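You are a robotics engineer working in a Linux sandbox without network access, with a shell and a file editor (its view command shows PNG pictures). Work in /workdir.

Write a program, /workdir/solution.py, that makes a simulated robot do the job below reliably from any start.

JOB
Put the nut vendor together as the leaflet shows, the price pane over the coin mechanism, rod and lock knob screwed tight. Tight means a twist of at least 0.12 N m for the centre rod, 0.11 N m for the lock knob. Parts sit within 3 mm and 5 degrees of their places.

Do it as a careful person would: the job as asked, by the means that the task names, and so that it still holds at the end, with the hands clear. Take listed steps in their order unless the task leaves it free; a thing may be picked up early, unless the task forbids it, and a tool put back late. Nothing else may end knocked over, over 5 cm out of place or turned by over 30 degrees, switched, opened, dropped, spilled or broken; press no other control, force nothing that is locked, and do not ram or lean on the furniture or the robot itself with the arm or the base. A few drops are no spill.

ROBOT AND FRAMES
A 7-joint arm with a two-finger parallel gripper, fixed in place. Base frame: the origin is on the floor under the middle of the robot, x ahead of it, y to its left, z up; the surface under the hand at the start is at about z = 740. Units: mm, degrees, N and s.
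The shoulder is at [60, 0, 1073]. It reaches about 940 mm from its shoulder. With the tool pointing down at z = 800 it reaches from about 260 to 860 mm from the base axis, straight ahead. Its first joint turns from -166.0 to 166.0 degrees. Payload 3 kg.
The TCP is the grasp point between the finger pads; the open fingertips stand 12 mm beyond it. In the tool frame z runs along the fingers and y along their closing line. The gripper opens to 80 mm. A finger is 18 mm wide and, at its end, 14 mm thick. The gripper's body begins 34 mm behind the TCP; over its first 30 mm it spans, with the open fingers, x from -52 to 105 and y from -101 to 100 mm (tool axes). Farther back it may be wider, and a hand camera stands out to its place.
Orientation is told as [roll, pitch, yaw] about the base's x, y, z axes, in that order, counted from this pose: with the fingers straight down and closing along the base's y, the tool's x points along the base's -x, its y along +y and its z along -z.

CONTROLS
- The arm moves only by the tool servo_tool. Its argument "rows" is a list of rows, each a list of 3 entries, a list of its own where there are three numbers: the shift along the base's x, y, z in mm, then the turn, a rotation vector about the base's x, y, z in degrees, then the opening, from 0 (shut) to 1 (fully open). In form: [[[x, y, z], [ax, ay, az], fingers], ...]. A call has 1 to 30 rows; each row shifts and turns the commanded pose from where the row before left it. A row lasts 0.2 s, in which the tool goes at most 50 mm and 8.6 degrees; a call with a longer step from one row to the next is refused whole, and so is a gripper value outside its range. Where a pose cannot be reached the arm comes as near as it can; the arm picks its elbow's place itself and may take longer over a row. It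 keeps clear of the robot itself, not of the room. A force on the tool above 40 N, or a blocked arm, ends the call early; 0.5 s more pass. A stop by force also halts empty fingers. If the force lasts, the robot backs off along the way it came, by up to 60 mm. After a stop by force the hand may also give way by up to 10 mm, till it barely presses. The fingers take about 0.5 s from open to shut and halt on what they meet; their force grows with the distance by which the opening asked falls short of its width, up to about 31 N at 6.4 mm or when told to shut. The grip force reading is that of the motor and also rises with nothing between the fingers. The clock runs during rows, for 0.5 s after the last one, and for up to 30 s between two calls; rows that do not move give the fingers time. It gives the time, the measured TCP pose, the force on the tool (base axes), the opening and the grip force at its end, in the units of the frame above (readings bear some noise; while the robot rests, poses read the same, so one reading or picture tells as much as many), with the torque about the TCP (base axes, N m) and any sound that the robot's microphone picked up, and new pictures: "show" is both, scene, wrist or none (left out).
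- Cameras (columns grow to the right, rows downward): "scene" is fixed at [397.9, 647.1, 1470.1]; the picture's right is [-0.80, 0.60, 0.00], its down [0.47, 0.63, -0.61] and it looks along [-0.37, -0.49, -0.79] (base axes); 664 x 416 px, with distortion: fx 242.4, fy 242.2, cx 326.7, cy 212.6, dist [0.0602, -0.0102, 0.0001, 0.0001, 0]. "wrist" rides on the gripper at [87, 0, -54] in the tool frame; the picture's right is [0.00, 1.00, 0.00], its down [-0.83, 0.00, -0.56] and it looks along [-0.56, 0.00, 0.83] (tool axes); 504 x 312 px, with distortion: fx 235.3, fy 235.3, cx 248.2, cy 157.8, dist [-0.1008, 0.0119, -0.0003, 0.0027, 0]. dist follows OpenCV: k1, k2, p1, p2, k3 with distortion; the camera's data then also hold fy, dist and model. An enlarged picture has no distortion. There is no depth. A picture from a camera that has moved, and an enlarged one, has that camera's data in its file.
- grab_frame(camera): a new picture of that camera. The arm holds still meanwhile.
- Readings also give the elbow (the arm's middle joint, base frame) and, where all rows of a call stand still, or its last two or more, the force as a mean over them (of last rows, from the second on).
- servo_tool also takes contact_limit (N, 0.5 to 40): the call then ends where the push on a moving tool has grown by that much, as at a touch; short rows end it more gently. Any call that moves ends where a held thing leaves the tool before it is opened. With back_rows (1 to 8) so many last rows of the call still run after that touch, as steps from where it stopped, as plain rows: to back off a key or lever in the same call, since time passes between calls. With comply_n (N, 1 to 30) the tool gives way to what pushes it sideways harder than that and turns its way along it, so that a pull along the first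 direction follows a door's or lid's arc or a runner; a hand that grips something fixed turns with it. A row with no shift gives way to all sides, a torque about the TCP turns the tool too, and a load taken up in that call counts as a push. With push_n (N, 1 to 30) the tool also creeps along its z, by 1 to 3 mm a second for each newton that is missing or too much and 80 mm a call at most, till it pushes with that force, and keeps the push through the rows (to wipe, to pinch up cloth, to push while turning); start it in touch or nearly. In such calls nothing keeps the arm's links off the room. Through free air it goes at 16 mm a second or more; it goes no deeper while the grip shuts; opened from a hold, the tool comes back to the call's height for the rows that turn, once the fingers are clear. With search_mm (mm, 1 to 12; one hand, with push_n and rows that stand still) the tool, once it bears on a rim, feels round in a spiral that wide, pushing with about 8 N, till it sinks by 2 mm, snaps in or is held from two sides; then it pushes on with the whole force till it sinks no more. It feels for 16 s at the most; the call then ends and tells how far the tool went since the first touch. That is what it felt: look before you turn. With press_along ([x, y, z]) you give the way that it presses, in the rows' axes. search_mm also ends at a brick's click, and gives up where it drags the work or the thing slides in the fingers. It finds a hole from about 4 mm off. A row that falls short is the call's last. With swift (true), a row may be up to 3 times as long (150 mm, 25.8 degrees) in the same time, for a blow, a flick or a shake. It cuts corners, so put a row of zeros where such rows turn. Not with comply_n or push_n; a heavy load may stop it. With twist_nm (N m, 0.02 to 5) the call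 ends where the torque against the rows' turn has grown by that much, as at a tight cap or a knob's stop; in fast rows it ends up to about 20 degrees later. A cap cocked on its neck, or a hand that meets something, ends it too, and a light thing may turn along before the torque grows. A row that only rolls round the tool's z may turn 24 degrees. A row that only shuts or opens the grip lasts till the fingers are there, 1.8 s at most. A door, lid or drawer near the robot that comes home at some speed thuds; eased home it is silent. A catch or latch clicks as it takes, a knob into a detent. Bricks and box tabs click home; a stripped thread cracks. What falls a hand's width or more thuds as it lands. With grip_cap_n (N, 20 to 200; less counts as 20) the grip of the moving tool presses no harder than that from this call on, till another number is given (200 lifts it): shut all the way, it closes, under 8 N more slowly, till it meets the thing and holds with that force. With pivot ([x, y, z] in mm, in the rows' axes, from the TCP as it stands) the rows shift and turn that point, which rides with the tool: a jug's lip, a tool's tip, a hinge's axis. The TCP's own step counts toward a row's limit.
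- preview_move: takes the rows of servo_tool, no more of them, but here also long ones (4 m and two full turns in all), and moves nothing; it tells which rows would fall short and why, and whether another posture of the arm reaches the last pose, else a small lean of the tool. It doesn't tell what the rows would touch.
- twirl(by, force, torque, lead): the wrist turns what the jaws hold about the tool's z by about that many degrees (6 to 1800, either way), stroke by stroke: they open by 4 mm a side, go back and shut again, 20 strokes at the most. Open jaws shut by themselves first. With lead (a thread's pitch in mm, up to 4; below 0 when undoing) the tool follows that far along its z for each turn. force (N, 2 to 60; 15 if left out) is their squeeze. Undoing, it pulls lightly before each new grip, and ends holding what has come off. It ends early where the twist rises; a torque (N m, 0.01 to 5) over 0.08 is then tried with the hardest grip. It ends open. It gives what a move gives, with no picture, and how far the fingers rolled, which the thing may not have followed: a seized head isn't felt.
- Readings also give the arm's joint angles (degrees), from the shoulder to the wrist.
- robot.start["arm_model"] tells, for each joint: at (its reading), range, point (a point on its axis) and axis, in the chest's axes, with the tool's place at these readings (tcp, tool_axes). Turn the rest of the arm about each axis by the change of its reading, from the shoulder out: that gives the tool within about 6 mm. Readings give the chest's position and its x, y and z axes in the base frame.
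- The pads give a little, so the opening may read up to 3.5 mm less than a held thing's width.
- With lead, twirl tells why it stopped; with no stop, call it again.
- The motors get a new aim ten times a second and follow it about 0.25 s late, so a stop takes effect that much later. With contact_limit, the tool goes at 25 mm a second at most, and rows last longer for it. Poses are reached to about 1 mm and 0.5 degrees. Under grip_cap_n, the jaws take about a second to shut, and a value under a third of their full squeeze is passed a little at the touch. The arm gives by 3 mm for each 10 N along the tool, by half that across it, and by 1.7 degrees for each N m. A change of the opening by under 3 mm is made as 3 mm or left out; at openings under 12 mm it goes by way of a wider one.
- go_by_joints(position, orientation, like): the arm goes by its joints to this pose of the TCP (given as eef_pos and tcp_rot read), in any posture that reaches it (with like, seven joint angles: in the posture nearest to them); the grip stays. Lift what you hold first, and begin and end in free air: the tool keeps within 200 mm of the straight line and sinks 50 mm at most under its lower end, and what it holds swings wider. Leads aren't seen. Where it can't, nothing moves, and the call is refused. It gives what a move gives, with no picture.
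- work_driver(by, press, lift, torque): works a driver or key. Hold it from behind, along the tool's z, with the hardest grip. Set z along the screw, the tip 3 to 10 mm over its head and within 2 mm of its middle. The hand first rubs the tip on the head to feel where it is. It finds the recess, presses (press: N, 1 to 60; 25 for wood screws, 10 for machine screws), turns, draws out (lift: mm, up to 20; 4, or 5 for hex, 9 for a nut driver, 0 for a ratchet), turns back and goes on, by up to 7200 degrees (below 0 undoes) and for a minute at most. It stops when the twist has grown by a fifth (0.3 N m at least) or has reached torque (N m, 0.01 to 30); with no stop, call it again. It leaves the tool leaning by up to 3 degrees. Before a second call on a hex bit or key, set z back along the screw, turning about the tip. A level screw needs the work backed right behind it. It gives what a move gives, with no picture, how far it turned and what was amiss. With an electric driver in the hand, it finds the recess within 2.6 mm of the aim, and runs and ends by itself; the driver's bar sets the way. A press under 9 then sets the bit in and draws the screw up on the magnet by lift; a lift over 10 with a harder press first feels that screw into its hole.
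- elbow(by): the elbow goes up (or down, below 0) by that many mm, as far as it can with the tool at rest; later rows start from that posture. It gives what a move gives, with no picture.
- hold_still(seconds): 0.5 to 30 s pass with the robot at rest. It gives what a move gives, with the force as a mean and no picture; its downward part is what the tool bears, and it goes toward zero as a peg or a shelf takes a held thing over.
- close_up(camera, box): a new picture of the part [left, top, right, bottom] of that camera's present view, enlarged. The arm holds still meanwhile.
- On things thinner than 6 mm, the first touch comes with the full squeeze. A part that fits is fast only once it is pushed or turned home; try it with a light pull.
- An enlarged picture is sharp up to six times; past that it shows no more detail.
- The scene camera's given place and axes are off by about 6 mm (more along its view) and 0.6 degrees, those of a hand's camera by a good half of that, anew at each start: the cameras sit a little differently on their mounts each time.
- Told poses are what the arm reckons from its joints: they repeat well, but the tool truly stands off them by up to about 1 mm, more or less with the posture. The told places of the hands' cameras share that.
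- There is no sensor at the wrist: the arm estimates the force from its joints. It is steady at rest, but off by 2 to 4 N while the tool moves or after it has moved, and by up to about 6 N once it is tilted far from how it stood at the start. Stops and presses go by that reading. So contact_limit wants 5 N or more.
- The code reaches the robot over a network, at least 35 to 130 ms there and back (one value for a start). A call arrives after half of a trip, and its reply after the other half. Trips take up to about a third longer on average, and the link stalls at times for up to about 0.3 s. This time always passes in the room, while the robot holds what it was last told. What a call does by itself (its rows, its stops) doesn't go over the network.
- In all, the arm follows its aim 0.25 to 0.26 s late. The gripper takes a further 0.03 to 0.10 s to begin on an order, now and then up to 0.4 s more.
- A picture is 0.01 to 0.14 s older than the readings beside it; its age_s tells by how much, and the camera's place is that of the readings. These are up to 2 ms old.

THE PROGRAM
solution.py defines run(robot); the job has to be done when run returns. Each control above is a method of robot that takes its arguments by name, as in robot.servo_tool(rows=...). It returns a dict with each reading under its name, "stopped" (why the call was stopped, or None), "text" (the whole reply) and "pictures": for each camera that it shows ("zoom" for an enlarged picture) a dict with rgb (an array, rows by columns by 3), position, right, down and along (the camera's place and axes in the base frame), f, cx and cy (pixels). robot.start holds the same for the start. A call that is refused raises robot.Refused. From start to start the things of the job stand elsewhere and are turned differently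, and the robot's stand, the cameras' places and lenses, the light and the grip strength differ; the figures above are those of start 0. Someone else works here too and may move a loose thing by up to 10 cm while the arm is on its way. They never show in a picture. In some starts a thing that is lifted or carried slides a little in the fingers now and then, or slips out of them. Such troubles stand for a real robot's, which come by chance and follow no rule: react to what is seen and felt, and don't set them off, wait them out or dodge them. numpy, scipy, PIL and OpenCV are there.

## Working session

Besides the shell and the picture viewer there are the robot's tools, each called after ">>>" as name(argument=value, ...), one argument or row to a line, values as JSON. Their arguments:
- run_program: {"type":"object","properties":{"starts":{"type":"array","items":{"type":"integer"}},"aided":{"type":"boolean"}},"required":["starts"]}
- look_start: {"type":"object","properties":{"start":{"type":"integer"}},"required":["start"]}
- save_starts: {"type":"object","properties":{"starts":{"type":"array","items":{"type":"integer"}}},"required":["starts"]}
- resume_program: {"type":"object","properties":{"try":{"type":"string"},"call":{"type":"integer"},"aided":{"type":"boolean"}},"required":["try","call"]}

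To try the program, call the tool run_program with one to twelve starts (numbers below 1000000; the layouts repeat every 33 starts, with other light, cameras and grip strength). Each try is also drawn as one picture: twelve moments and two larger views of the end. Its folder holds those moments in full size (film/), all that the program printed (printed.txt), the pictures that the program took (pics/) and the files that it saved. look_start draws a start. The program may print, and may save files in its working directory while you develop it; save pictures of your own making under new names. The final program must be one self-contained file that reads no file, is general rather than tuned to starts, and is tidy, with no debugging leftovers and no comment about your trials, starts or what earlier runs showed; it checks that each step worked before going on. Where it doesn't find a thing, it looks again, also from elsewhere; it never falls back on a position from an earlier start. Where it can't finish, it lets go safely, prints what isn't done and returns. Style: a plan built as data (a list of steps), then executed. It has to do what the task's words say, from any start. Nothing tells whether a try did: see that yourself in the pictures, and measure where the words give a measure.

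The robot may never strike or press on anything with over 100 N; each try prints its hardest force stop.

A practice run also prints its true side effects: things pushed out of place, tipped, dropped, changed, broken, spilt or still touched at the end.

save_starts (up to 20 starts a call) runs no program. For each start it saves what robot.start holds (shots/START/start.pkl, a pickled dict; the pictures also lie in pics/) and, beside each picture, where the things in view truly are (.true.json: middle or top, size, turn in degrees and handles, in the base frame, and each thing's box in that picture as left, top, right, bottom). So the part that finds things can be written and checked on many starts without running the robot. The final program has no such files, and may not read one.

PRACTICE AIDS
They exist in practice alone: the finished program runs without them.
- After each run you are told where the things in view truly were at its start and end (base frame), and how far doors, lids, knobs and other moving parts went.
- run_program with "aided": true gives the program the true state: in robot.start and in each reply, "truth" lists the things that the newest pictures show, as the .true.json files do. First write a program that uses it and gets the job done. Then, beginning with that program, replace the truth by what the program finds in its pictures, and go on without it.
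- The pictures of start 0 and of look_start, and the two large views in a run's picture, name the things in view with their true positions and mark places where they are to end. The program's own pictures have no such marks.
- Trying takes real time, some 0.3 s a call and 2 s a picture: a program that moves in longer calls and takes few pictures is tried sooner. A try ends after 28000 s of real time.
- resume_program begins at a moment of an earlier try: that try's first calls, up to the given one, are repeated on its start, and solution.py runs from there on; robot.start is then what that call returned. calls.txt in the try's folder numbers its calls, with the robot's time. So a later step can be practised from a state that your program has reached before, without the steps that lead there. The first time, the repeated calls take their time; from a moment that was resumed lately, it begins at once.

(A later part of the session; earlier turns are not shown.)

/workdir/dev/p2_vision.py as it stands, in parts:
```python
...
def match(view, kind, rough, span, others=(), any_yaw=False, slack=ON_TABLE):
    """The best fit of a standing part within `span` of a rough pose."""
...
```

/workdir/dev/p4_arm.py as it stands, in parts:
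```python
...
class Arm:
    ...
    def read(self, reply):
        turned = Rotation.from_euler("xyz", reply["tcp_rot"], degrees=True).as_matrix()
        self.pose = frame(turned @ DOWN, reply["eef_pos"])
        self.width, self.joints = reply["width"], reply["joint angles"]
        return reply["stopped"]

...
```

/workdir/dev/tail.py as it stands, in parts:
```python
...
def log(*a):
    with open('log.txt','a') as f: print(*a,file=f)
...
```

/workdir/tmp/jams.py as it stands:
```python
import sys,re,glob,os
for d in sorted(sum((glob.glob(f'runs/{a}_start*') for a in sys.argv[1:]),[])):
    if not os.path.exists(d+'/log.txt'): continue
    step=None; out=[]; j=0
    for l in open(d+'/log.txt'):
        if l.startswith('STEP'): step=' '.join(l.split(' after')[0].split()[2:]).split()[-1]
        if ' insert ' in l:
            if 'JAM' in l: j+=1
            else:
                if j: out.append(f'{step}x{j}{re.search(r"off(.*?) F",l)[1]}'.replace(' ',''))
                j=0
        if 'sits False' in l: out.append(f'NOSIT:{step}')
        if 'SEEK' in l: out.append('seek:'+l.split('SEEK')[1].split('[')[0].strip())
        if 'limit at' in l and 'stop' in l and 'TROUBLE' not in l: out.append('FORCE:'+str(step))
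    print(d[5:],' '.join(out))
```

>>> run_program(
  starts=[10,43,48,51,33,34,35,36,37,38,40,41],
  aided=true,
)

```text
start 10: the program ran to its end; ended at 1260 s after 642 calls; force stops 0; side effects: none; picture: runs/039_start10/film.png
truly, at the start (base frame, mm): coin drawer middle [478.0, 145.0, 775.0], turned 170.0 degrees; coin mechanism middle [587.0, 79.0, 762.0], turned 104.0 degrees; hopper deck middle [508.0, 497.0, 761.0], turned -59.0 degrees; portion wheel middle [369.0, 290.0, 752.0], turned -141.0 degrees; portion sleeve middle [292.0, 338.0, 750.0], turned -41.0 degrees; portion sleeve middle [419.0, 428.0, 750.0], turned 146.0 degrees; portion sleeve middle [335.0, 457.0, 750.0], turned 143.0 degrees; chute cover middle [268.0, 406.0, 750.0], turned -45.0 degrees; corner post middle [809.0, 59.0, 800.0], turned -55.0 degrees; corner post middle [841.0, 13.0, 800.0], turned -55.0 degrees; corner post middle [849.0, 88.0, 800.0], turned -55.0 degrees; corner post middle [882.0, 42.0, 800.0], turned -55.0 degrees; clear pane middle [863.0, 305.0, 791.0], turned -68.0 degrees; clear pane middle [829.0, 292.0, 791.0], turned -68.0 degrees; clear pane middle [796.0, 278.0, 791.0], turned -68.0 degrees; price pane middle [763.0, 265.0, 791.0], turned -68.0 degrees
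truly, at the end (base frame, mm): coin mechanism middle [521.0, 253.0, 802.0], turned -45.0 degrees; hopper deck middle [565.0, 298.0, 839.0], turned -45.0 degrees; portion wheel middle [566.0, 298.0, 841.0], turned -165.0 degrees; portion sleeve middle [584.0, 316.0, 840.0], turned -62.0 degrees; portion sleeve middle [540.0, 305.0, 840.0], turned 106.0 degrees; chute cover middle [552.0, 284.0, 863.0], turned -46.0 degrees; corner post middle [565.0, 375.0, 884.0], turned -45.0 degrees; corner post middle [565.0, 221.0, 884.0], turned -45.0 degrees; corner post middle [488.0, 298.0, 884.0], turned -45.0 degrees; clear pane middle [527.0, 336.0, 891.0], turned -135.0 degrees; clear pane middle [604.0, 259.0, 891.0], turned -135.0 degrees; clear pane middle [604.0, 336.0, 891.0], turned -45.0 degrees; price pane middle [526.0, 260.0, 891.0], turned -44.0 degrees; vendor lid middle [566.0, 298.0, 943.0], turned 45.0 degrees; lock knob middle [566.0, 297.0, 964.0], turned -140.0 degrees; vendor body middle [560.0, 292.0, 804.0], turned -45.0 degrees
TROUBLE the arm was stopped on its way (stopped in row 6: the held thing left 
TROUBLE the arm was stopped on its way (stopped in row 4: the held thing left 
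END after call 639 real 2078

start 43: the program ran to its end; ended at 1635 s after 880 calls; force stops 0; side effects: none; picture: runs/039_start43/film.png
truly, at the start (base frame, mm): coin drawer middle [478.0, 145.0, 775.0], turned 170.0 degrees; coin mechanism middle [587.0, 79.0, 762.0], turned 104.0 degrees; hopper deck middle [508.0, 497.0, 761.0], turned -59.0 degrees; portion wheel middle [369.0, 290.0, 752.0], turned -141.0 degrees; portion sleeve middle [292.0, 338.0, 750.0], turned -41.0 degrees; portion sleeve middle [419.0, 428.0, 750.0], turned 146.0 degrees; portion sleeve middle [335.0, 457.0, 750.0], turned 143.0 degrees; chute cover middle [268.0, 406.0, 750.0], turned -45.0 degrees; corner post middle [809.0, 59.0, 800.0], turned -55.0 degrees; corner post middle [841.0, 13.0, 800.0], turned -55.0 degrees; corner post middle [849.0, 88.0, 800.0], turned -55.0 degrees; corner post middle [882.0, 42.0, 800.0], turned -55.0 degrees; clear pane middle [863.0, 305.0, 791.0], turned -68.0 degrees; clear pane middle [829.0, 292.0, 791.0], turned -68.0 degrees; clear pane middle [796.0, 278.0, 791.0], turned -68.0 degrees; price pane middle [763.0, 265.0, 791.0], turned -68.0 degrees
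truly, at the end (base frame, mm): coin mechanism middle [521.0, 253.0, 802.0], turned -45.0 degrees; hopper deck middle [566.0, 297.0, 840.0], turned -45.0 degrees; portion wheel middle [566.0, 297.0, 841.0], turned -165.0 degrees; portion sleeve middle [541.0, 304.0, 841.0], turned 107.0 degrees; chute cover middle [552.0, 284.0, 863.0], turned -45.0 degrees; corner post middle [566.0, 374.0, 884.0], turned -45.0 degrees; corner post middle [566.0, 220.0, 884.0], turned -45.0 degrees; corner post middle [489.0, 297.0, 884.0], turned -45.0 degrees; clear pane middle [527.0, 335.0, 891.0], turned -135.0 degrees; price pane middle [528.0, 258.0, 891.0], turned -45.0 degrees; vendor lid middle [566.0, 296.0, 943.0], turned 135.0 degrees; centre rod middle [566.0, 297.0, 911.0], turned -36.0 degrees; lock knob middle [605.0, 73.0, 753.0], turned -94.0 degrees; vendor body middle [560.0, 292.0, 804.0], turned -45.0 degrees
TROUBLE the wheel slipped out
TROUBLE the arm was stopped on its way (stopped in row 15: the held thing left
TROUBLE the arm was stopped on its way (stopped in row 10: the held thing left
TROUBLE the lock knob cannot be found
TROUBLE the lock knob cannot be found
TROUBLE the lock knob cannot be found
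TROUBLE the lock knob cannot be found
GAVE UP at step 11 the lock knob cannot be found

start 48: the program ran to its end; ended at 1328 s after 622 calls; force stops 0; side effects: none; picture: runs/039_start48/film.png
truly, at the start (base frame, mm): coin drawer middle [317.0, -462.0, 775.0], turned -144.0 degrees; coin mechanism middle [556.0, -725.0, 762.0], turned 6.0 degrees; hopper deck middle [631.0, -254.0, 761.0], turned 89.0 degrees; portion wheel middle [342.0, -68.0, 752.0], turned -166.0 degrees; portion sleeve middle [524.0, 205.0, 750.0], turned 6.0 degrees; portion sleeve middle [352.0, 14.0, 750.0], turned -85.0 degrees; portion sleeve middle [645.0, 158.0, 750.0], turned 126.0 degrees; chute cover middle [294.0, -215.0, 750.0], turned -13.0 degrees; corner post middle [511.0, -556.0, 800.0], turned -88.0 degrees; corner post middle [513.0, -612.0, 800.0], turned -88.0 degrees; corner post middle [561.0, -554.0, 800.0], turned -88.0 degrees; corner post middle [563.0, -610.0, 800.0], turned -88.0 degrees; clear pane middle [578.0, -420.0, 791.0], turned -80.0 degrees; clear pane middle [543.0, -426.0, 791.0], turned -80.0 degrees; clear pane middle [507.0, -432.0, 791.0], turned -80.0 degrees; price pane middle [472.0, -439.0, 791.0], turned -80.0 degrees
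truly, at the end (base frame, mm): coin mechanism middle [397.0, -240.0, 802.0], turned -90.0 degrees; hopper deck middle [460.0, -240.0, 839.0], turned -90.0 degrees; portion wheel middle [460.0, -240.0, 841.0], turned 151.0 degrees; portion sleeve middle [447.0, -262.0, 840.0], turned 11.0 degrees; portion sleeve middle [485.0, -239.0, 840.0], turned -104.0 degrees; chute cover middle [441.0, -240.0, 863.0], turned -90.0 degrees; corner post middle [406.0, -295.0, 884.0], turned 0.0 degrees; corner post middle [515.0, -186.0, 884.0], turned 0.0 degrees; corner post middle [406.0, -186.0, 884.0], turned 0.0 degrees; corner post middle [515.0, -295.0, 884.0], turned 180.0 degrees; clear pane middle [461.0, -186.0, 891.0], turned 0.0 degrees; clear pane middle [461.0, -295.0, 891.0], turned 0.0 degrees; clear pane middle [515.0, -240.0, 891.0], turned -90.0 degrees; price pane middle [406.0, -240.0, 891.0], turned -90.0 degrees; vendor lid middle [460.0, -240.0, 943.0], turned -90.0 degrees; lock knob middle [460.0, -240.0, 964.0], turned 82.0 degrees
END after call 619 real 2023

start 51: the program ran to its end; ended at 895 s after 435 calls; force stops 0; side effects: none; picture: runs/039_start51/film.png
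truly, at the start (base frame, mm): coin drawer middle [433.0, 202.0, 775.0], turned 111.0 degrees; coin mechanism middle [681.0, -7.0, 762.0], turned -105.0 degrees; hopper deck middle [395.0, 516.0, 761.0], turned -104.0 degrees; portion wheel middle [326.0, 344.0, 752.0], turned 104.0 degrees; portion sleeve middle [224.0, 633.0, 750.0], turned 102.0 degrees; portion sleeve middle [182.0, 695.0, 750.0], turned 81.0 degrees; portion sleeve middle [164.0, 607.0, 750.0], turned 109.0 degrees; chute cover middle [234.0, 469.0, 750.0], turned 63.0 degrees; corner post middle [796.0, 125.0, 800.0], turned -51.0 degrees; corner post middle [831.0, 81.0, 800.0], turned -51.0 degrees; corner post middle [835.0, 156.0, 800.0], turned -51.0 degrees; corner post middle [870.0, 112.0, 800.0], turned -51.0 degrees; clear pane middle [715.0, 267.0, 791.0], turned -42.0 degrees; clear pane middle [691.0, 240.0, 791.0], turned -42.0 degrees; clear pane middle [667.0, 213.0, 791.0], turned -42.0 degrees; price pane middle [643.0, 186.0, 791.0], turned -42.0 degrees
truly, at the end (base frame, mm): coin mechanism middle [486.0, 288.0, 802.0], turned -45.0 degrees; hopper deck middle [531.0, 333.0, 840.0], turned -45.0 degrees; portion wheel middle [531.0, 333.0, 841.0], turned 75.0 degrees; portion sleeve middle [549.0, 351.0, 841.0], turned 73.0 degrees; chute cover middle [517.0, 319.0, 863.0], turned -45.0 degrees; corner post middle [608.0, 333.0, 884.0], turned -45.0 degrees; corner post middle [531.0, 410.0, 884.0], turned -45.0 degrees; corner post middle [531.0, 256.0, 884.0], turned -45.0 degrees; corner post middle [454.0, 333.0, 884.0], turned -45.0 degrees; clear pane middle [715.0, 267.0, 791.0], turned -42.0 degrees; clear pane middle [692.0, 241.0, 791.0], turned -42.0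 degrees; clear pane middle [672.0, 234.0, 800.0], turned -42.0 degrees; price pane middle [492.0, 295.0, 891.0], turned 135.0 degrees; vendor lid middle [321.0, 708.0, 751.0], turned 41.0 degrees; centre rod middle [530.0, 332.0, 911.0], turned -21.0 degrees; lock knob middle [572.0, 89.0, 750.0], turned 19.0 degrees
TROUBLE the coin drawer slipped out
TROUBLE the arm was stopped on its way (stopped in row 10: the held thing left
TROUBLE there is no way to grasp the clear pane
TROUBLE there is no way to grasp the clear pane
TROUBLE there is no way to grasp the clear pane
TROUBLE there is no way to grasp the clear pane
GAVE UP at step 9 there is no way to grasp the clear pane

start 33: the program ran to its end; ended at 1281 s after 571 calls; force stops 0; side effects: none; picture: runs/039_start33/film.png
truly, at the start (base frame, mm): coin drawer middle [486.0, 70.0, 775.0], turned 26.0 degrees; coin mechanism middle [433.0, 140.0, 762.0], turned 10.0 degrees; hopper deck middle [479.0, 472.0, 761.0], turned 42.0 degrees; portion wheel middle [345.0, 214.0, 752.0], turned 84.0 degrees; portion sleeve middle [262.0, 326.0, 750.0], turned 3.0 degrees; portion sleeve middle [184.0, 451.0, 750.0], turned 163.0 degrees; portion sleeve middle [439.0, 605.0, 750.0], turned -40.0 degrees; chute cover middle [307.0, 405.0, 750.0], turned -18.0 degrees; corner post middle [755.0, -18.0, 800.0], turned -76.0 degrees; corner post middle [769.0, -72.0, 800.0], turned -76.0 degrees; corner post middle [804.0, -6.0, 800.0], turned -76.0 degrees; corner post middle [817.0, -60.0, 800.0], turned -76.0 degrees; clear pane middle [792.0, 310.0, 791.0], turned -25.0 degrees; clear pane middle [777.0, 278.0, 791.0], turned -25.0 degrees; clear pane middle [762.0, 245.0, 791.0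], turned -25.0 degrees; price pane middle [746.0, 212.0, 791.0], turned -25.0 degrees
truly, at the end (base frame, mm): coin mechanism middle [486.0, 217.0, 802.0], turned -45.0 degrees; hopper deck middle [530.0, 262.0, 839.0], turned -45.0 degrees; portion wheel middle [530.0, 262.0, 841.0], turned 74.0 degrees; chute cover middle [517.0, 249.0, 863.0], turned -46.0 degrees; corner post middle [531.0, 339.0, 884.0], turned -45.0 degrees; corner post middle [530.0, 185.0, 884.0], turned -45.0 degrees; corner post middle [453.0, 263.0, 884.0], turned -45.0 degrees; clear pane middle [492.0, 301.0, 891.0], turned -135.0 degrees; price pane middle [491.0, 224.0, 891.0], turned 134.0 degrees; vendor lid middle [530.0, 263.0, 943.0], turned -45.0 degrees; lock knob middle [530.0, 262.0, 964.0], turned -171.0 degrees; vendor body middle [525.0, 257.0, 804.0], turned -45.0 degrees
END after call 568 real 1953

start 34: the program crashed; ended at 841 s after 369 calls; force stops 0; side effects: none; picture: runs/039_start34/film.png
truly, at the start (base frame, mm): coin drawer middle [562.0, 200.0, 775.0], turned -48.0 degrees; coin mechanism middle [711.0, 473.0, 762.0], turned -175.0 degrees; hopper deck middle [427.0, 585.0, 761.0], turned -49.0 degrees; portion wheel middle [366.0, 351.0, 752.0], turned 26.0 degrees; portion sleeve middle [176.0, 644.0, 750.0], turned 72.0 degrees; portion sleeve middle [292.0, 431.0, 750.0], turned -143.0 degrees; portion sleeve middle [355.0, 495.0, 750.0], turned 118.0 degrees; chute cover middle [261.0, 509.0, 750.0], turned 128.0 degrees; corner post middle [807.0, 163.0, 800.0], turned -61.0 degrees; corner post middle [834.0, 114.0, 800.0], turned -61.0 degrees; corner post middle [851.0, 187.0, 800.0], turned -61.0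 degrees; corner post middle [878.0, 138.0, 800.0], turned -61.0 degrees; clear pane middle [687.0, 344.0, 791.0], turned -29.0 degrees; clear pane middle [670.0, 312.0, 791.0], turned -29.0 degrees; clear pane middle [652.0, 281.0, 791.0], turned -29.0 degrees; price pane middle [635.0, 249.0, 791.0], turned -29.0 degrees
truly, at the end (base frame, mm): coin mechanism middle [486.0, 358.0, 802.0], turned -45.0 degrees; hopper deck middle [530.0, 404.0, 840.0], turned -45.0 degrees; portion wheel middle [530.0, 403.0, 841.0], turned 79.0 degrees; portion sleeve middle [505.0, 409.0, 841.0], turned 9.0 degrees; portion sleeve middle [547.0, 423.0, 841.0], turned 133.0 degrees; chute cover middle [516.0, 391.0, 863.0], turned -46.0 degrees; corner post middle [607.0, 404.0, 884.0], turned -45.0 degrees; corner post middle [530.0, 481.0, 884.0], turned -45.0 degrees; corner post middle [530.0, 327.0, 884.0], turned -45.0 degrees; corner post middle [832.0, 254.0, 747.0], turned -64.0 degrees; clear pane middle [687.0, 344.0, 791.0], turned -29.0 degrees; clear pane middle [670.0, 312.0, 791.0], turned -29.0 degrees; clear pane middle [652.0, 281.0, 791.0], turned -29.0 degrees; price pane middle [635.0, 249.0, 791.0], turned -29.0 degrees; vendor lid middle [266.0, 746.0, 751.0], turned 137.0 degrees; centre rod middle [530.0, 403.0, 911.0], turned -35.0 degrees
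TROUBLE the arm was stopped on its way (stopped in row 7: the held thing left 
TROUBLE the chute cover slipped out
TROUBLE the arm was stopped on its way (stopped in row 9: the held thing left 
Traceback (most recent call last):
  File "solution.py", line 1958, in run
    b.do(PLAN[k],PLAN[k+1:])
    ~~~~^^^^^^^^^^^^^^^^^^^^
  File "solution.py", line 1793, in do
    self.persist(functools.partial(self.seat, part, target, []), target)
    ~~~~~~~~~~~~^^^^^^^^^^^^^^^^^^^^^^^^^^^^^^^^^^^^^^^^^^^^^^^^^^^^^^^^
  File "solution.py", line 1776, in persist
    return action()
  File "solution.py", line 1761, in seat
    if not self.bring(part, target, shunned):
           ~~~~~~~~~~^^^^^^^^^^^^^^^^^^^^^^^
  File "solution.py", line 1750, in bring
    grasp = self.approach(part, target, shunned)
  File "solution.py", line 1907, in g
    r=f(self,*a,**k); t=show(self,a,r)
  File "solution.py", line 1406, in approach
    self.seek(part if part.kind.colour else part.carrier)
    ~~~~~~~~~^^^^^^^^^^^^^^^^^^^^^^^^^^^^^^^^^^^^^^^^^^^^
  File "solution.py", line 1907, in g
    r=f(self,*a,**k); t=show(self,a,r)
  File "solution.py", line 1174, in seek
    group = [other for other in self.things if other.root is thing.root]
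                                                             ^^^^^^^^^^
AttributeError: 'NoneType' object has no attribute 'root'

start 35: the program ran to its end; ended at 1182 s after 522 calls; force stops 0; side effects: none; picture: runs/039_start35/film.png
truly, at the start (base frame, mm): coin drawer middle [844.0, 381.0, 775.0], turned -62.0 degrees; coin mechanism middle [641.0, -45.0, 762.0], turned -2.0 degrees; hopper deck middle [501.0, 476.0, 761.0], turned -144.0 degrees; portion wheel middle [326.0, 302.0, 752.0], turned 50.0 degrees; portion sleeve middle [348.0, 465.0, 750.0], turned -132.0 degrees; portion sleeve middle [163.0, 446.0, 750.0], turned -113.0 degrees; portion sleeve middle [150.0, 560.0, 750.0], turned -8.0 degrees; chute cover middle [264.0, 409.0, 750.0], turned 56.0 degrees; corner post middle [791.0, 0.0, 800.0], turned -26.0 degrees; corner post middle [841.0, -24.0, 800.0], turned -26.0 degrees; corner post middle [812.0, 45.0, 800.0], turned -26.0 degrees; corner post middle [863.0, 21.0, 800.0], turned -26.0 degrees; clear pane middle [734.0, 184.0, 791.0], turned -43.0 degrees; clear pane middle [710.0, 157.0, 791.0], turned -43.0 degrees; clear pane middle [685.0, 131.0, 791.0], turned -43.0 degrees; price pane middle [660.0, 105.0, 791.0], turned -43.0 degrees
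truly, at the end (base frame, mm): coin mechanism middle [521.0, 253.0, 802.0], turned -45.0 degrees; hopper deck middle [566.0, 297.0, 839.0], turned -45.0 degrees; portion wheel middle [566.0, 296.0, 841.0], turned 76.0 degrees; portion sleeve middle [540.0, 303.0, 840.0], turned -88.0 degrees; chute cover middle [552.0, 284.0, 863.0], turned -45.0 degrees; corner post middle [566.0, 220.0, 884.0], turned 45.0 degrees; corner post middle [567.0, 374.0, 884.0], turned 46.0 degrees; corner post middle [489.0, 297.0, 884.0], turned -135.0 degrees; clear pane middle [528.0, 335.0, 891.0], turned 45.0 degrees; price pane middle [528.0, 258.0, 891.0], turned 135.0 degrees; vendor lid middle [566.0, 297.0, 943.0], turned -136.0 degrees; lock knob middle [566.0, 297.0, 964.0], turned 62.0 degrees; vendor body middle [560.0, 292.0, 804.0], turned -45.0 degrees
END after call 519 real 1931

start 36: the program ran to its end; ended at 1234 s after 572 calls; force stops 0; side effects: none; picture: runs/039_start36/film.png
truly, at the start (base frame, mm): coin drawer middle [550.0, 66.0, 775.0], turned 151.0 degrees; coin mechanism middle [444.0, 221.0, 762.0], turned 15.0 degrees; hopper deck middle [408.0, 525.0, 761.0], turned -39.0 degrees; portion wheel middle [343.0, 383.0, 752.0], turned -45.0 degrees; portion sleeve middle [118.0, 498.0, 750.0], turned 170.0 degrees; portion sleeve middle [382.0, 316.0, 750.0], turned 134.0 degrees; portion sleeve middle [72.0, 561.0, 750.0], turned 107.0 degrees; chute cover middle [231.0, 417.0, 750.0], turned 114.0 degrees; corner post middle [871.0, 157.0, 800.0], turned -73.0 degrees; corner post middle [887.0, 104.0, 800.0], turned -73.0 degrees; corner post middle [919.0, 172.0, 800.0], turned -73.0 degrees; corner post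 middle [935.0, 118.0, 800.0], turned -73.0 degrees; clear pane middle [766.0, 311.0, 791.0], turned -34.0 degrees; clear pane middle [746.0, 281.0, 791.0], turned -34.0 degrees; clear pane middle [726.0, 251.0, 791.0], turned -34.0 degrees; price pane middle [706.0, 221.0, 791.0], turned -34.0 degrees
truly, at the end (base frame, mm): coin mechanism middle [485.0, 288.0, 802.0], turned -45.0 degrees; hopper deck middle [530.0, 333.0, 839.0], turned -45.0 degrees; portion wheel middle [530.0, 333.0, 841.0], turned -44.0 degrees; chute cover middle [516.0, 319.0, 863.0], turned -45.0 degrees; corner post middle [530.0, 410.0, 884.0], turned -45.0 degrees; corner post middle [529.0, 256.0, 884.0], turned -45.0 degrees; corner post middle [452.0, 333.0, 884.0], turned -45.0 degrees; clear pane middle [492.0, 371.0, 891.0], turned 45.0 degrees; clear pane middle [568.0, 294.0, 891.0], turned 45.0 degrees; price pane middle [491.0, 295.0, 891.0], turned 135.0 degrees; vendor lid middle [530.0, 333.0, 943.0], turned 45.0 degrees; lock knob middle [530.0, 333.0, 964.0], turned 115.0 degrees; vendor body middle [525.0, 327.0, 804.0], turned -45.0 degrees
END after call 569 real 1878

start 37: the program ran to its end; ended at 1180 s after 517 calls; force stops 0; side effects: none; picture: runs/039_start37/film.png
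truly, at the start (base frame, mm): coin drawer middle [642.0, -119.0, 775.0], turned -106.0 degrees; coin mechanism middle [895.0, 72.0, 762.0], turned -44.0 degrees; hopper deck middle [508.0, 328.0, 761.0], turned -43.0 degrees; portion wheel middle [386.0, 104.0, 752.0], turned -92.0 degrees; portion sleeve middle [125.0, 379.0, 750.0], turned 18.0 degrees; portion sleeve middle [324.0, 286.0, 750.0], turned -130.0 degrees; portion sleeve middle [451.0, 235.0, 750.0], turned 23.0 degrees; chute cover middle [237.0, 410.0, 750.0], turned 44.0 degrees; corner post middle [820.0, -65.0, 800.0], turned -24.0 degrees; corner post middle [871.0, -88.0, 800.0], turned -24.0 degrees; corner post middle [841.0, -19.0, 800.0], turned -24.0 degrees; corner post middle [892.0, -42.0, 800.0], turned -24.0 degrees; clear pane middle [743.0, 107.0, 791.0], turned -48.0 degrees; clear pane middle [716.0, 83.0, 791.0], turned -48.0 degrees; clear pane middle [689.0, 59.0, 791.0], turned -48.0 degrees; price pane middle [662.0, 35.0, 791.0], turned -48.0 degrees
truly, at the end (base frame, mm): coin mechanism middle [521.0, 111.0, 802.0], turned -45.0 degrees; hopper deck middle [566.0, 156.0, 839.0], turned -45.0 degrees; portion wheel middle [566.0, 156.0, 841.0], turned -45.0 degrees; chute cover middle [552.0, 143.0, 863.0], turned -46.0 degrees; corner post middle [643.0, 156.0, 884.0], turned 46.0 degrees; corner post middle [565.0, 79.0, 884.0], turned -135.0 degrees; corner post middle [566.0, 234.0, 884.0], turned 45.0 degrees; corner post middle [489.0, 156.0, 884.0], turned 44.0 degrees; clear pane middle [527.0, 195.0, 891.0], turned 45.0 degrees; clear pane middle [604.0, 117.0, 891.0], turned -135.0 degrees; clear pane middle [604.0, 194.0, 891.0], turned -45.0 degrees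; price pane middle [527.0, 118.0, 891.0], turned -45.0 degrees; vendor lid middle [565.0, 156.0, 943.0], turned 45.0 degrees; lock knob middle [566.0, 156.0, 964.0], turned 49.0 degrees; vendor body middle [560.0, 150.0, 804.0], turned -45.0 degrees
TROUBLE the post slipped out
END after call 514 real 1948

start 38: the program ran to its end; ended at 1294 s after 631 calls; force stops 0; side effects: none; picture: runs/039_start38/film.png
truly, at the start (base frame, mm): coin drawer middle [738.0, -199.0, 775.0], turned 87.0 degrees; coin mechanism middle [348.0, -289.0, 762.0], turned 126.0 degrees; hopper deck middle [498.0, 288.0, 761.0], turned -155.0 degrees; portion wheel middle [328.0, -58.0, 752.0], turned 31.0 degrees; portion sleeve middle [445.0, 487.0, 750.0], turned -147.0 degrees; portion sleeve middle [435.0, 579.0, 750.0], turned 82.0 degrees; portion sleeve middle [296.0, 627.0, 750.0], turned -165.0 degrees; chute cover middle [348.0, 412.0, 750.0], turned 25.0 degrees; corner post middle [505.0, -225.0, 800.0], turned -93.0 degrees; corner post middle [502.0, -281.0, 800.0], turned -93.0 degrees; corner post middle [555.0, -228.0, 800.0], turned -93.0 degrees; corner post middle [552.0, -284.0, 800.0], turned -93.0 degrees; clear pane middle [593.0, -70.0, 791.0], turned -95.0 degrees; clear pane middle [557.0, -67.0, 791.0], turned -95.0 degrees; clear pane middle [521.0, -64.0, 791.0], turned -95.0 degrees; price pane middle [486.0, -61.0, 791.0], turned -95.0 degrees
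truly, at the end (base frame, mm): coin mechanism middle [397.0, 109.0, 802.0], turned -90.0 degrees; hopper deck middle [460.0, 109.0, 839.0], turned -90.0 degrees; portion wheel middle [460.0, 110.0, 841.0], turned 30.0 degrees; portion sleeve middle [486.0, 110.0, 840.0], turned 162.0 degrees; portion sleeve middle [447.0, 87.0, 840.0], turned 58.0 degrees; chute cover middle [441.0, 110.0, 863.0], turned -89.0 degrees; corner post middle [515.0, 55.0, 884.0], turned -90.0 degrees; corner post middle [406.0, 164.0, 884.0], turned -90.0 degrees; corner post middle [406.0, 55.0, 884.0], turned -90.0 degrees; clear pane middle [461.0, 55.0, 891.0], turned -180.0 degrees; clear pane middle [460.0, 164.0, 891.0], turned -180.0 degrees; price pane middle [406.0, 108.0, 891.0], turned -90.0 degrees; vendor lid middle [461.0, 109.0, 943.0], turned 90.0 degrees; lock knob middle [460.0, 110.0, 964.0], turned -159.0 degrees; vendor body middle [453.0, 110.0, 804.0], turned -90.0 degrees
TROUBLE the robot refused a move (it found no way there; nothing moved)
TROUBLE the robot refused a move (it found no way there; nothing moved)
TROUBLE the robot refused a move (it found no way there; nothing moved)
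TROUBLE the robot refused a move (it found no way there; nothing moved)
TROUBLE the robot refused a move (it found no way there; nothing moved)
TROUBLE the robot refused a move (it found no way there; nothing moved)
END after call 628 real 2061

start 40: the program ran to its end; ended at 1212 s after 553 calls; force stops 0; side effects: none; picture: runs/039_start40/film.png
truly, at the start (base frame, mm): coin drawer middle [395.0, -514.0, 775.0], turned 33.0 degrees; coin mechanism middle [422.0, -696.0, 762.0], turned 180.0 degrees; hopper deck middle [570.0, -49.0, 761.0], turned -111.0 degrees; portion wheel middle [342.0, -77.0, 752.0], turned 114.0 degrees; portion sleeve middle [552.0, 246.0, 750.0], turned -35.0 degrees; portion sleeve middle [384.0, 171.0, 750.0], turned 157.0 degrees; portion sleeve middle [382.0, 58.0, 750.0], turned -112.0 degrees; chute cover middle [305.0, -264.0, 750.0], turned -163.0 degrees; corner post middle [588.0, -604.0, 800.0], turned -83.0 degrees; corner post middle [595.0, -659.0, 800.0], turned -83.0 degrees; corner post middle [638.0, -598.0, 800.0], turned -83.0 degrees; corner post middle [645.0, -653.0, 800.0], turned -83.0 degrees; clear pane middle [640.0, -449.0, 791.0], turned -78.0 degrees; clear pane middle [605.0, -456.0, 791.0], turned -78.0 degrees; clear pane middle [570.0, -463.0, 791.0], turned -78.0 degrees; price pane middle [534.0, -470.0, 791.0], turned -78.0 degrees
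truly, at the end (base frame, mm): coin mechanism middle [397.0, -239.0, 802.0], turned -90.0 degrees; hopper deck middle [461.0, -240.0, 839.0], turned -90.0 degrees; portion wheel middle [461.0, -240.0, 841.0], turned 150.0 degrees; portion sleeve middle [487.0, -240.0, 840.0], turned -146.0 degrees; chute cover middle [441.0, -239.0, 863.0], turned -91.0 degrees; corner post middle [406.0, -294.0, 884.0], turned 90.0 degrees; corner post middle [515.0, -185.0, 884.0], turned 180.0 degrees; corner post middle [406.0, -185.0, 884.0], turned -90.0 degrees; clear pane middle [460.0, -185.0, 891.0], turned 0.0 degrees; clear pane middle [515.0, -239.0, 891.0], turned -89.0 degrees; price pane middle [406.0, -240.0, 891.0], turned -90.0 degrees; vendor lid middle [460.0, -239.0, 943.0], turned -90.0 degrees; lock knob middle [460.0, -240.0, 964.0], turned 143.0 degrees; vendor body middle [452.0, -240.0, 804.0], turned -90.0 degrees
END after call 550 real 1926

start 41: the program ran to its end; ended at 1181 s after 531 calls; force stops 0; side effects: none; picture: runs/039_start41/film.png
truly, at the start (base frame, mm): coin drawer middle [590.0, -28.0, 775.0], turned -116.0 degrees; coin mechanism middle [616.0, -138.0, 762.0], turned -135.0 degrees; hopper deck middle [489.0, 410.0, 761.0], turned -155.0 degrees; portion wheel middle [424.0, 60.0, 752.0], turned 153.0 degrees; portion sleeve middle [400.0, 319.0, 750.0], turned -132.0 degrees; portion sleeve middle [419.0, 558.0, 750.0], turned 114.0 degrees; portion sleeve middle [369.0, 198.0, 750.0], turned 7.0 degrees; chute cover middle [310.0, 281.0, 750.0], turned 134.0 degrees; corner post middle [744.0, -85.0, 800.0], turned -27.0 degrees; corner post middle [794.0, -111.0, 800.0], turned -27.0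 degrees; corner post middle [767.0, -41.0, 800.0], turned -27.0 degrees; corner post middle [817.0, -67.0, 800.0], turned -27.0 degrees; clear pane middle [799.0, 187.0, 791.0], turned -44.0 degrees; clear pane middle [773.0, 161.0, 791.0], turned -44.0 degrees; clear pane middle [748.0, 135.0, 791.0], turned -44.0 degrees; price pane middle [723.0, 109.0, 791.0], turned -44.0 degrees
truly, at the end (base frame, mm): coin mechanism middle [486.0, 146.0, 802.0], turned -45.0 degrees; hopper deck middle [530.0, 191.0, 839.0], turned -45.0 degrees; portion wheel middle [530.0, 191.0, 841.0], turned -166.0 degrees; portion sleeve middle [506.0, 199.0, 840.0], turned 58.0 degrees; chute cover middle [516.0, 178.0, 863.0], turned -46.0 degrees; corner post middle [607.0, 191.0, 884.0], turned 45.0 degrees; corner post middle [530.0, 115.0, 884.0], turned 45.0 degrees; corner post middle [531.0, 269.0, 884.0], turned 45.0 degrees; corner post middle [453.0, 192.0, 884.0], turned 45.0 degrees; clear pane middle [493.0, 230.0, 891.0], turned 45.0 degrees; clear pane middle [568.0, 153.0, 891.0], turned 45.0 degrees; price pane middle [492.0, 154.0, 891.0], turned -45.0 degrees; vendor lid middle [530.0, 191.0, 943.0], turned 135.0 degrees; lock knob middle [530.0, 191.0, 964.0], turned -112.0 degrees; vendor body middle [525.0, 186.0, 804.0], turned -45.0 degrees
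END after call 528 real 1898
```

```bash
cd /workdir && cat > tmp/slips.py <<'E'
import sys,re,os,glob
for d in sorted(sum((glob.glob(f'runs/{a}_start*') for a in sys.argv[1:]),[])):
  if not os.path.exists(d+'/arm.txt'): continue
  L=open(d+'/arm.txt').read().split('\n')
  last=None
  for i,l in enumerate(L):
    m=re.match(r'(\d+) ([\d.]+) (\S+) (\S+) (\d+) at\[(.*?)\].* w([\d.]+)',l)
    if not m: continue
    at=[float(x) for x in m[6].split(',')]
    if m[3] in('close_on/fingers','take/fingers'): last=(int(m[1]),float(m[2]),at,float(m[7]))
    if 'held thing left' in l:
        print(d[5:],m[1],m[3],'w',last[3],'dt',round(float(m[2])-last[1],1),'d',[round(a-b) for a,b in zip(at,last[2])],re.search(r'row \d+',l)[0],'of',m[5],l.split('left the')[1][:150])
E
python3 tmp/slips.py 039; python3 tmp/jams.py 039; grep -n -A14 "held thing left" runs/039_start51/log.txt | tail -32 | cut -c1-160
```

```text
039_start10 89 insert/travel w 3.5 dt 3.8 d [12, 13, 98] row 6 of 14  tool; the commanded pose is now the measured one
039_start10 395 insert/travel w 2.4 dt 3.2 d [0, 0, 95] row 4 of 15  tool; the commanded pose is now the measured one
039_start34 150 insert/travel w 26.2 dt 4.1 d [61, 10, 73] row 7 of 18  tool; the commanded pose is now the measured one
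039_start34 232 shift/move w 3.5 dt 2.2 d [0, 0, 25] row 7 of 7  tool; the commanded pose is now the measured one
039_start34 363 insert/travel w 13.4 dt 5.0 d [-78, 94, 52] row 9 of 30  tool; the commanded pose is now the measured one
039_start37 327 shift/move w 13.5 dt 2.3 d [0, 0, 25] row 7 of 7  tool; the commanded pose is now the measured one
039_start43 137 shift/move w 21.1 dt 1.6 d [0, 0, 18] row 6 of 7  tool; the commanded pose is now the measured one
039_start43 488 insert/travel w 39.6 dt 5.8 d [200, -215, 218] row 15 of 22  tool; the commanded pose is now the measured one
039_start43 526 insert/travel w 27.4 dt 6.7 d [-16, 137, 170] row 10 of 18  tool; the commanded pose is now the measured one
039_start51 101 shift/move w 3.3 dt 2.1 d [0, 0, 25] row 7 of 7  tool; the commanded pose is now the measured one
039_start51 414 insert/travel w 2.2 dt 4.8 d [-4, 25, 110] row 10 of 30  tool; the commanded pose is now the measured one
039_start10 seek:coin drawer panex4(0,0) knobx2(0.8,0)
039_start33 mechanismx3(-0.8,0)
039_start34 seek:deck seek:sleeve
039_start35 
039_start36 seek:coin mechanism mechanismx3(-0.8,0)
039_start37 deckx1(0,0) lidx1(0,0)
039_start38 coverx6(1.6,0) knobx2(0.8,0)
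039_start40 coverx2(0.8,0)
039_start41 seek:lid
039_start43 panex1(0,0) seek:lid
039_start48 
039_start51 coverx1(0,0)
53:   #101 stop: stopped in row 7: the held thing left the tool; the commanded pose is 
54-TROUBLE the coin drawer slipped out
55-    105 recheck BODY 0.99/585 at [530.2 333.4 740.1] -45.0 d [-0.02  0.33  0.14] [ 0. -0. -0.]
56-    108 recheck DRAWER 0.83/374 at [436.3 204.7 739.9] -70.1 d [ 3.84  1.98 -0.06] [ 0.1 -0.1 -0.9]
57-  #108 approach cost 8.5 at(0, 0, 66) tilt 22 skew 0 tw 171>9 st 290 early 0
58-    111 take DRAWER 0.74/273 at [435.8 205.3 739.6] -70.2 d [-0.6   0.95 -0.29] [ 0.6  0.2 -0.1]
59-  #112 take width 3.3 F[-1.3  1.2 -2.1]
60-    115 inhand DRAWER 0.72/287 at [556.7 360.8 885.8] 134.9 d [-0.46  0.6  -0.09] [-0.1 -0.2  0. ]
61-    116 recheck BODY 0.96/419 at [530.  333.  740.3] -45.0 d [-0.28 -0.34  0.29] [ 0.  0. -0.]
62-    118 inhand DRAWER 0.80/290 at [555.7 358.9 837.1] 135.0 d [-0.65 -0.29  0.1 ] [-0.1  0.5  0.1]
63-    119 recheck BODY 0.91/387 at [530.1 333.  740.4] -45.0 d [ 0.11 -0.04  0.38] [ 0.  0. -0.]
64-  #122 land [-0.15 -0.11 -0.26 -0.04  0.06 -0.03]
65-   #123 stop: stopped in row 29: the force on the tool changed by as much as was ask
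66-  #123 insert left -0.1 off(0, 0) F[-0.8 -0.8  2.1]
67-    127 sits DRAWER 0.68/299 at [557.3 360.  752.1] 135.1 d [0.29 0.2  0.2 ] [0.2 0.  0.2]
--
298:   #414 stop: stopped in row 10: the held thing left the tool; the commanded pose is
299:TROUBLE the arm was stopped on its way (stopped in row 10: the held thing left the tool; the commanded pose is now the measured one)
300-    418 recheck DECK 0.90/484 at [530.  333.2 818.3] -45.1 d [-1.25 -0.12  0.2 ] [ 0. -0. -0.]
301-TROUBLE there is no way to grasp the clear pane
302-    422 recheck DECK 0.90/493 at [530.1 333.4 818.3] -45.1 d [0.02 0.22 0.18] [ 0.  -0.1 -0. ]
303-TROUBLE there is no way to grasp the clear pane
304-    426 recheck DECK 0.88/492 at [530.1 333.5 818.3] -45.1 d [0.07 0.03 0.16] [ 0. -0.  0.]
305-TROUBLE there is no way to grasp the clear pane
306-    430 recheck DECK 0.88/486 at [530.4 333.5 818.3] -45.1 d [0.3  0.06 0.2 ] [ 0.  -0.1 -0. ]
307-TROUBLE there is no way to grasp the clear pane
```

```bash
cd /workdir && ls runs/039_start51/pics | tail -8; ls runs/039_start34/film runs/039_start43/dbg | tail -30; grep -n "held thing left" runs/039_start{43,34}/log.txt | cut -c1-100
```

```text
470_zoom.json
470_zoom.png
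474_zoom.json
474_zoom.png
478_zoom.json
478_zoom.png
483_zoom.json
483_zoom.png
0793_recheck_LID.jpg
0795_recheck_KNOB.jpg
0798_inspect_KNOB.jpg
0799_inspect_KNOB.jpg
0801_inspect_KNOB.jpg
0803_inspect_KNOB.jpg
0804_inspect_KNOB.jpg
0806_inspect_KNOB.jpg
0808_inspect_KNOB.jpg
0812_inspect_KNOB.jpg
0814_inspect_KNOB.jpg
0816_inspect_KNOB.jpg
0818_inspect_KNOB.jpg
0820_inspect_KNOB.jpg
0822_inspect_KNOB.jpg
0824_inspect_KNOB.jpg
0828_inspect_KNOB.jpg
0830_inspect_KNOB.jpg
0832_inspect_KNOB.jpg
0834_inspect_KNOB.jpg
0836_inspect_KNOB.jpg
0838_inspect_KNOB.jpg
0840_inspect_KNOB.jpg
0864_inspect_KNOB.jpg
0865_inspect_KNOB.jpg
0867_inspect_KNOB.jpg
0869_inspect_KNOB.jpg
0871_inspect_KNOB.jpg
0873_inspect_KNOB.jpg
0875_inspect_KNOB.jpg
runs/039_start43/log.txt:82:   #137 stop: stopped in row 6: the held thing left the tool; the comman
runs/039_start43/log.txt:357:   #488 stop: stopped in row 15: the held thing left the tool; the comm
runs/039_start43/log.txt:358:TROUBLE the arm was stopped on its way (stopped in row 15: the held thi
runs/039_start43/log.txt:385:   #526 stop: stopped in row 10: the held thing left the tool; the comm
runs/039_start43/log.txt:386:TROUBLE the arm was stopped on its way (stopped in row 10: the held thi
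runs/039_start34/log.txt:96:   #150 stop: stopped in row 7: the held thing left the tool; the comman
runs/039_start34/log.txt:97:TROUBLE the arm was stopped on its way (stopped in row 7: the held thing
runs/039_start34/log.txt:154:   #232 stop: stopped in row 7: the held thing left the tool; the comma
runs/039_start34/log.txt:254:   #363 stop: stopped in row 9: the held thing left the tool; the comma
runs/039_start34/log.txt:255:TROUBLE the arm was stopped on its way (stopped in row 9: the held thin
```

```bash
cd /workdir && cat tools_mont.py; python3 - <<'E'
import cv2,glob,numpy as np
fs=['runs/039_start51/end.png','runs/039_start43/end.png']+sorted(glob.glob('runs/039_start43/dbg/05[3-4]*'))[:3]+sorted(glob.glob('runs/039_start34/dbg/036[5-9]*'))[:3]
print(fs)
ims=[cv2.resize(cv2.imread(f),(504,313)) for f in fs]
while len(ims)%3: ims.append(ims[0]*0)
cv2.imwrite('tmp/m.png',np.vstack([np.hstack(ims[i:i+3]) for i in range(0,len(ims),3)]))
E
ls runs/039_start51/film
```

```text
import sys, cv2, numpy as np
def mont(files, cols, out, scale=1.0, label=True):
    ims=[]
    for f in files:
        im=cv2.imread(f) if isinstance(f,str) else f
        if scale!=1: im=cv2.resize(im,None,fx=scale,fy=scale,interpolation=cv2.INTER_CUBIC if scale>1 else cv2.INTER_AREA)
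        if label and isinstance(f,str):
            im=im.copy(); cv2.putText(im,'/'.join(f.split('/')[-3:]).replace('pics/',''),(3,12),0,0.4,(0,255,255),1)
        ims.append(im)
    h=max(i.shape[0] for i in ims); w=max(i.shape[1] for i in ims)
    rows=(len(ims)+cols-1)//cols
    M=np.zeros((rows*h,cols*w,3),np.uint8)
    for k,i in enumerate(ims):
        M[k//cols*h:k//cols*h+i.shape[0],k%cols*w:k%cols*w+i.shape[1]]=i
    cv2.imwrite(out,M)
if __name__=='__main__':
    mont(sys.argv[4:],int(sys.argv[2]),sys.argv[1],float(sys.argv[3]))
['runs/039_start51/end.png', 'runs/039_start43/end.png', 'runs/039_start43/dbg/0530_recheck_LID.jpg', 'runs/039_start43/dbg/0532_recheck_KNOB.jpg', 'runs/039_start43/dbg/0535_inspect_KNOB.jpg', 'runs/039_start34/dbg/0367_recheck_DECK.jpg', 'runs/039_start34/dbg/0369_recheck_POST.jpg']
00_0s.png
01_27s.png
02_70s.png
03_98s.png
04_138s.png
05_173s.png
06_248s.png
07_310s.png
08_386s.png
09_477s.png
10_777s.png
11_895s.png
```

View /workdir/tmp/m.png

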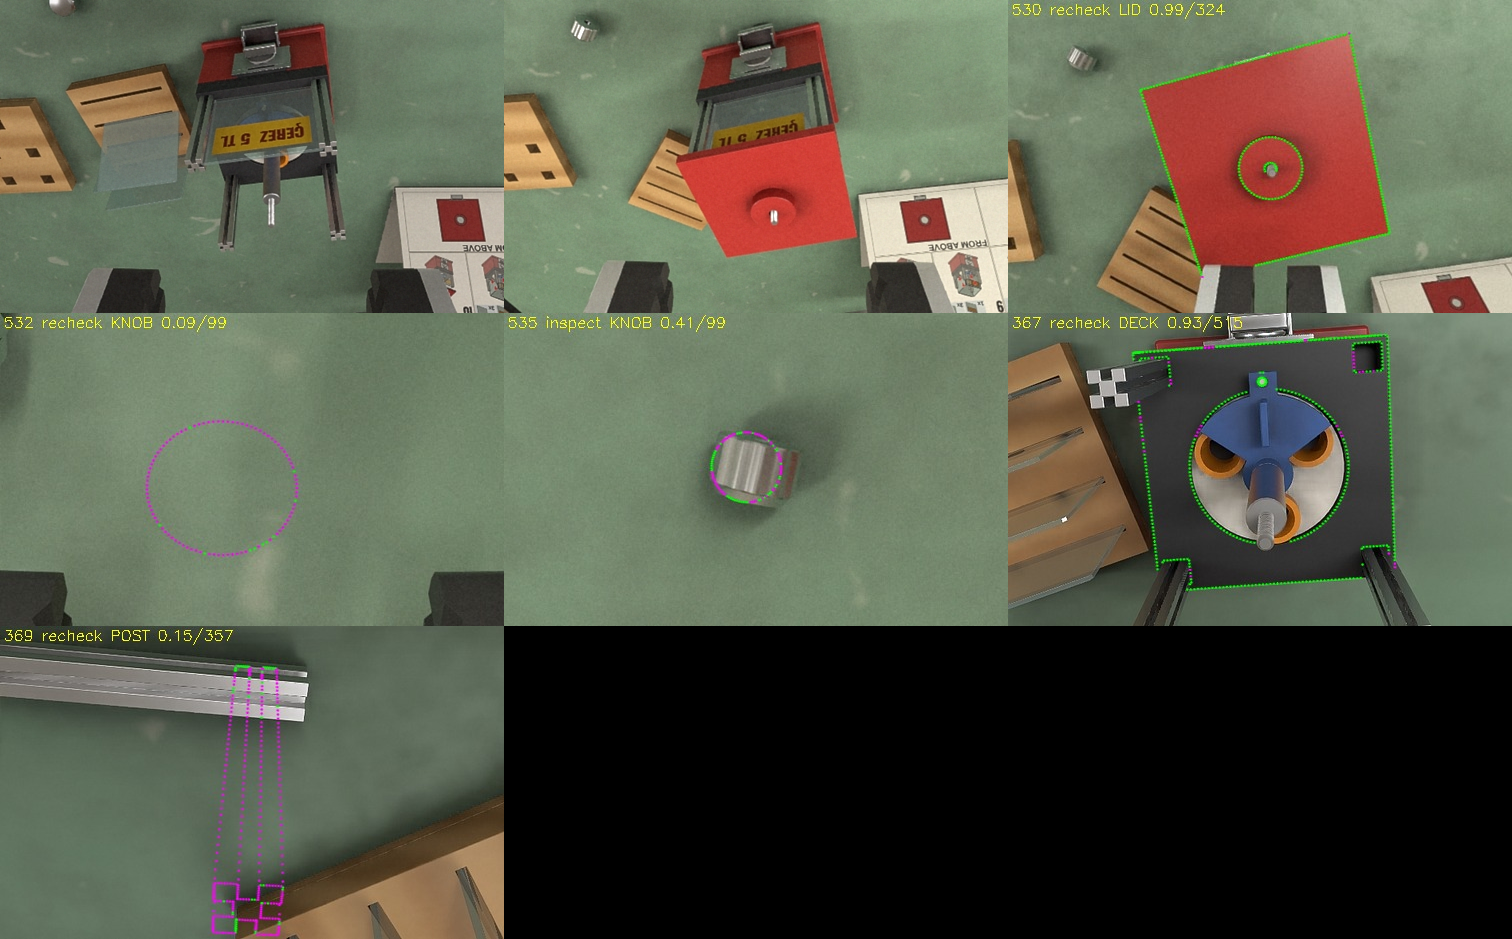

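```bash
cd /workdir && python3 - <<'E'
import re,glob
for d in sorted(glob.glob('runs/03[5-9]_start*')):
    try: L=open(d+'/log.txt').read().split('\n')
    except: continue
    out=[]
    for l in L:
        m=re.search(r'inhand (\w+) ([\d.]+)/\d+ at .* d \[(.*?)\]',l)
        if m:
            z=float(m[3].split()[2])
            if z<-2.2: out.append(f'{m[1]}:{z:.0f}')
        if 'held thing left' in l and 'TROUBLE' not in l: out.append('OUT')
    if out: print(d[5:],' '.join(out))
E
ls -d runs/03[5-9]_start* | wc -l
```

```text
035_start2 PANE:-8 PANE:-14 PANE:-2 PANE:-20 PANE:-4 PANE:-3 PANE:-2 PANE:-5 PANE:-3 PANE:-6 PANE:-10
035_start5 OUT OUT
036_start11 PANE:-2
036_start3 MECHANISM:-4 PANE:-4 PANE:-4
036_start6 OUT ROD:-10 POST:-2 PANE:-3 OUT
036_start8 MECHANISM:-3 POST:-9 PANE:-7 OUT
037_start10 OUT OUT
037_start16 DECK:-3 COVER:-3
037_start18 DECK:-5 OUT POST:-2 POST:-3 OUT
037_start19 DECK:-6
037_start6 COVER:-3 POST:-4 PANE:-12 OUT
037_start7 PANE:-6
038_start10 OUT DRAWER:-2
038_start15 OUT DECK:-8 COVER:-4 PANE:-9 PANE:-8
038_start18 DECK:-4 PANE:-5
038_start50 OUT
039_start10 OUT DRAWER:-8 DECK:-4 POST:-2 OUT PANE:-4 PANE:-3 PANE:-4 PANE:-4 PANE:-7 PANE:-4 PANE:-12 PANE:-4 PANE:-3 PANE:-2 PANE:-3 PANE:-3
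039_start34 MECHANISM:-4 OUT OUT OUT
039_start37 OUT
039_start40 POST:-3
039_start41 POST:-4
039_start43 OUT OUT OUT
039_start51 OUT OUT
41
```

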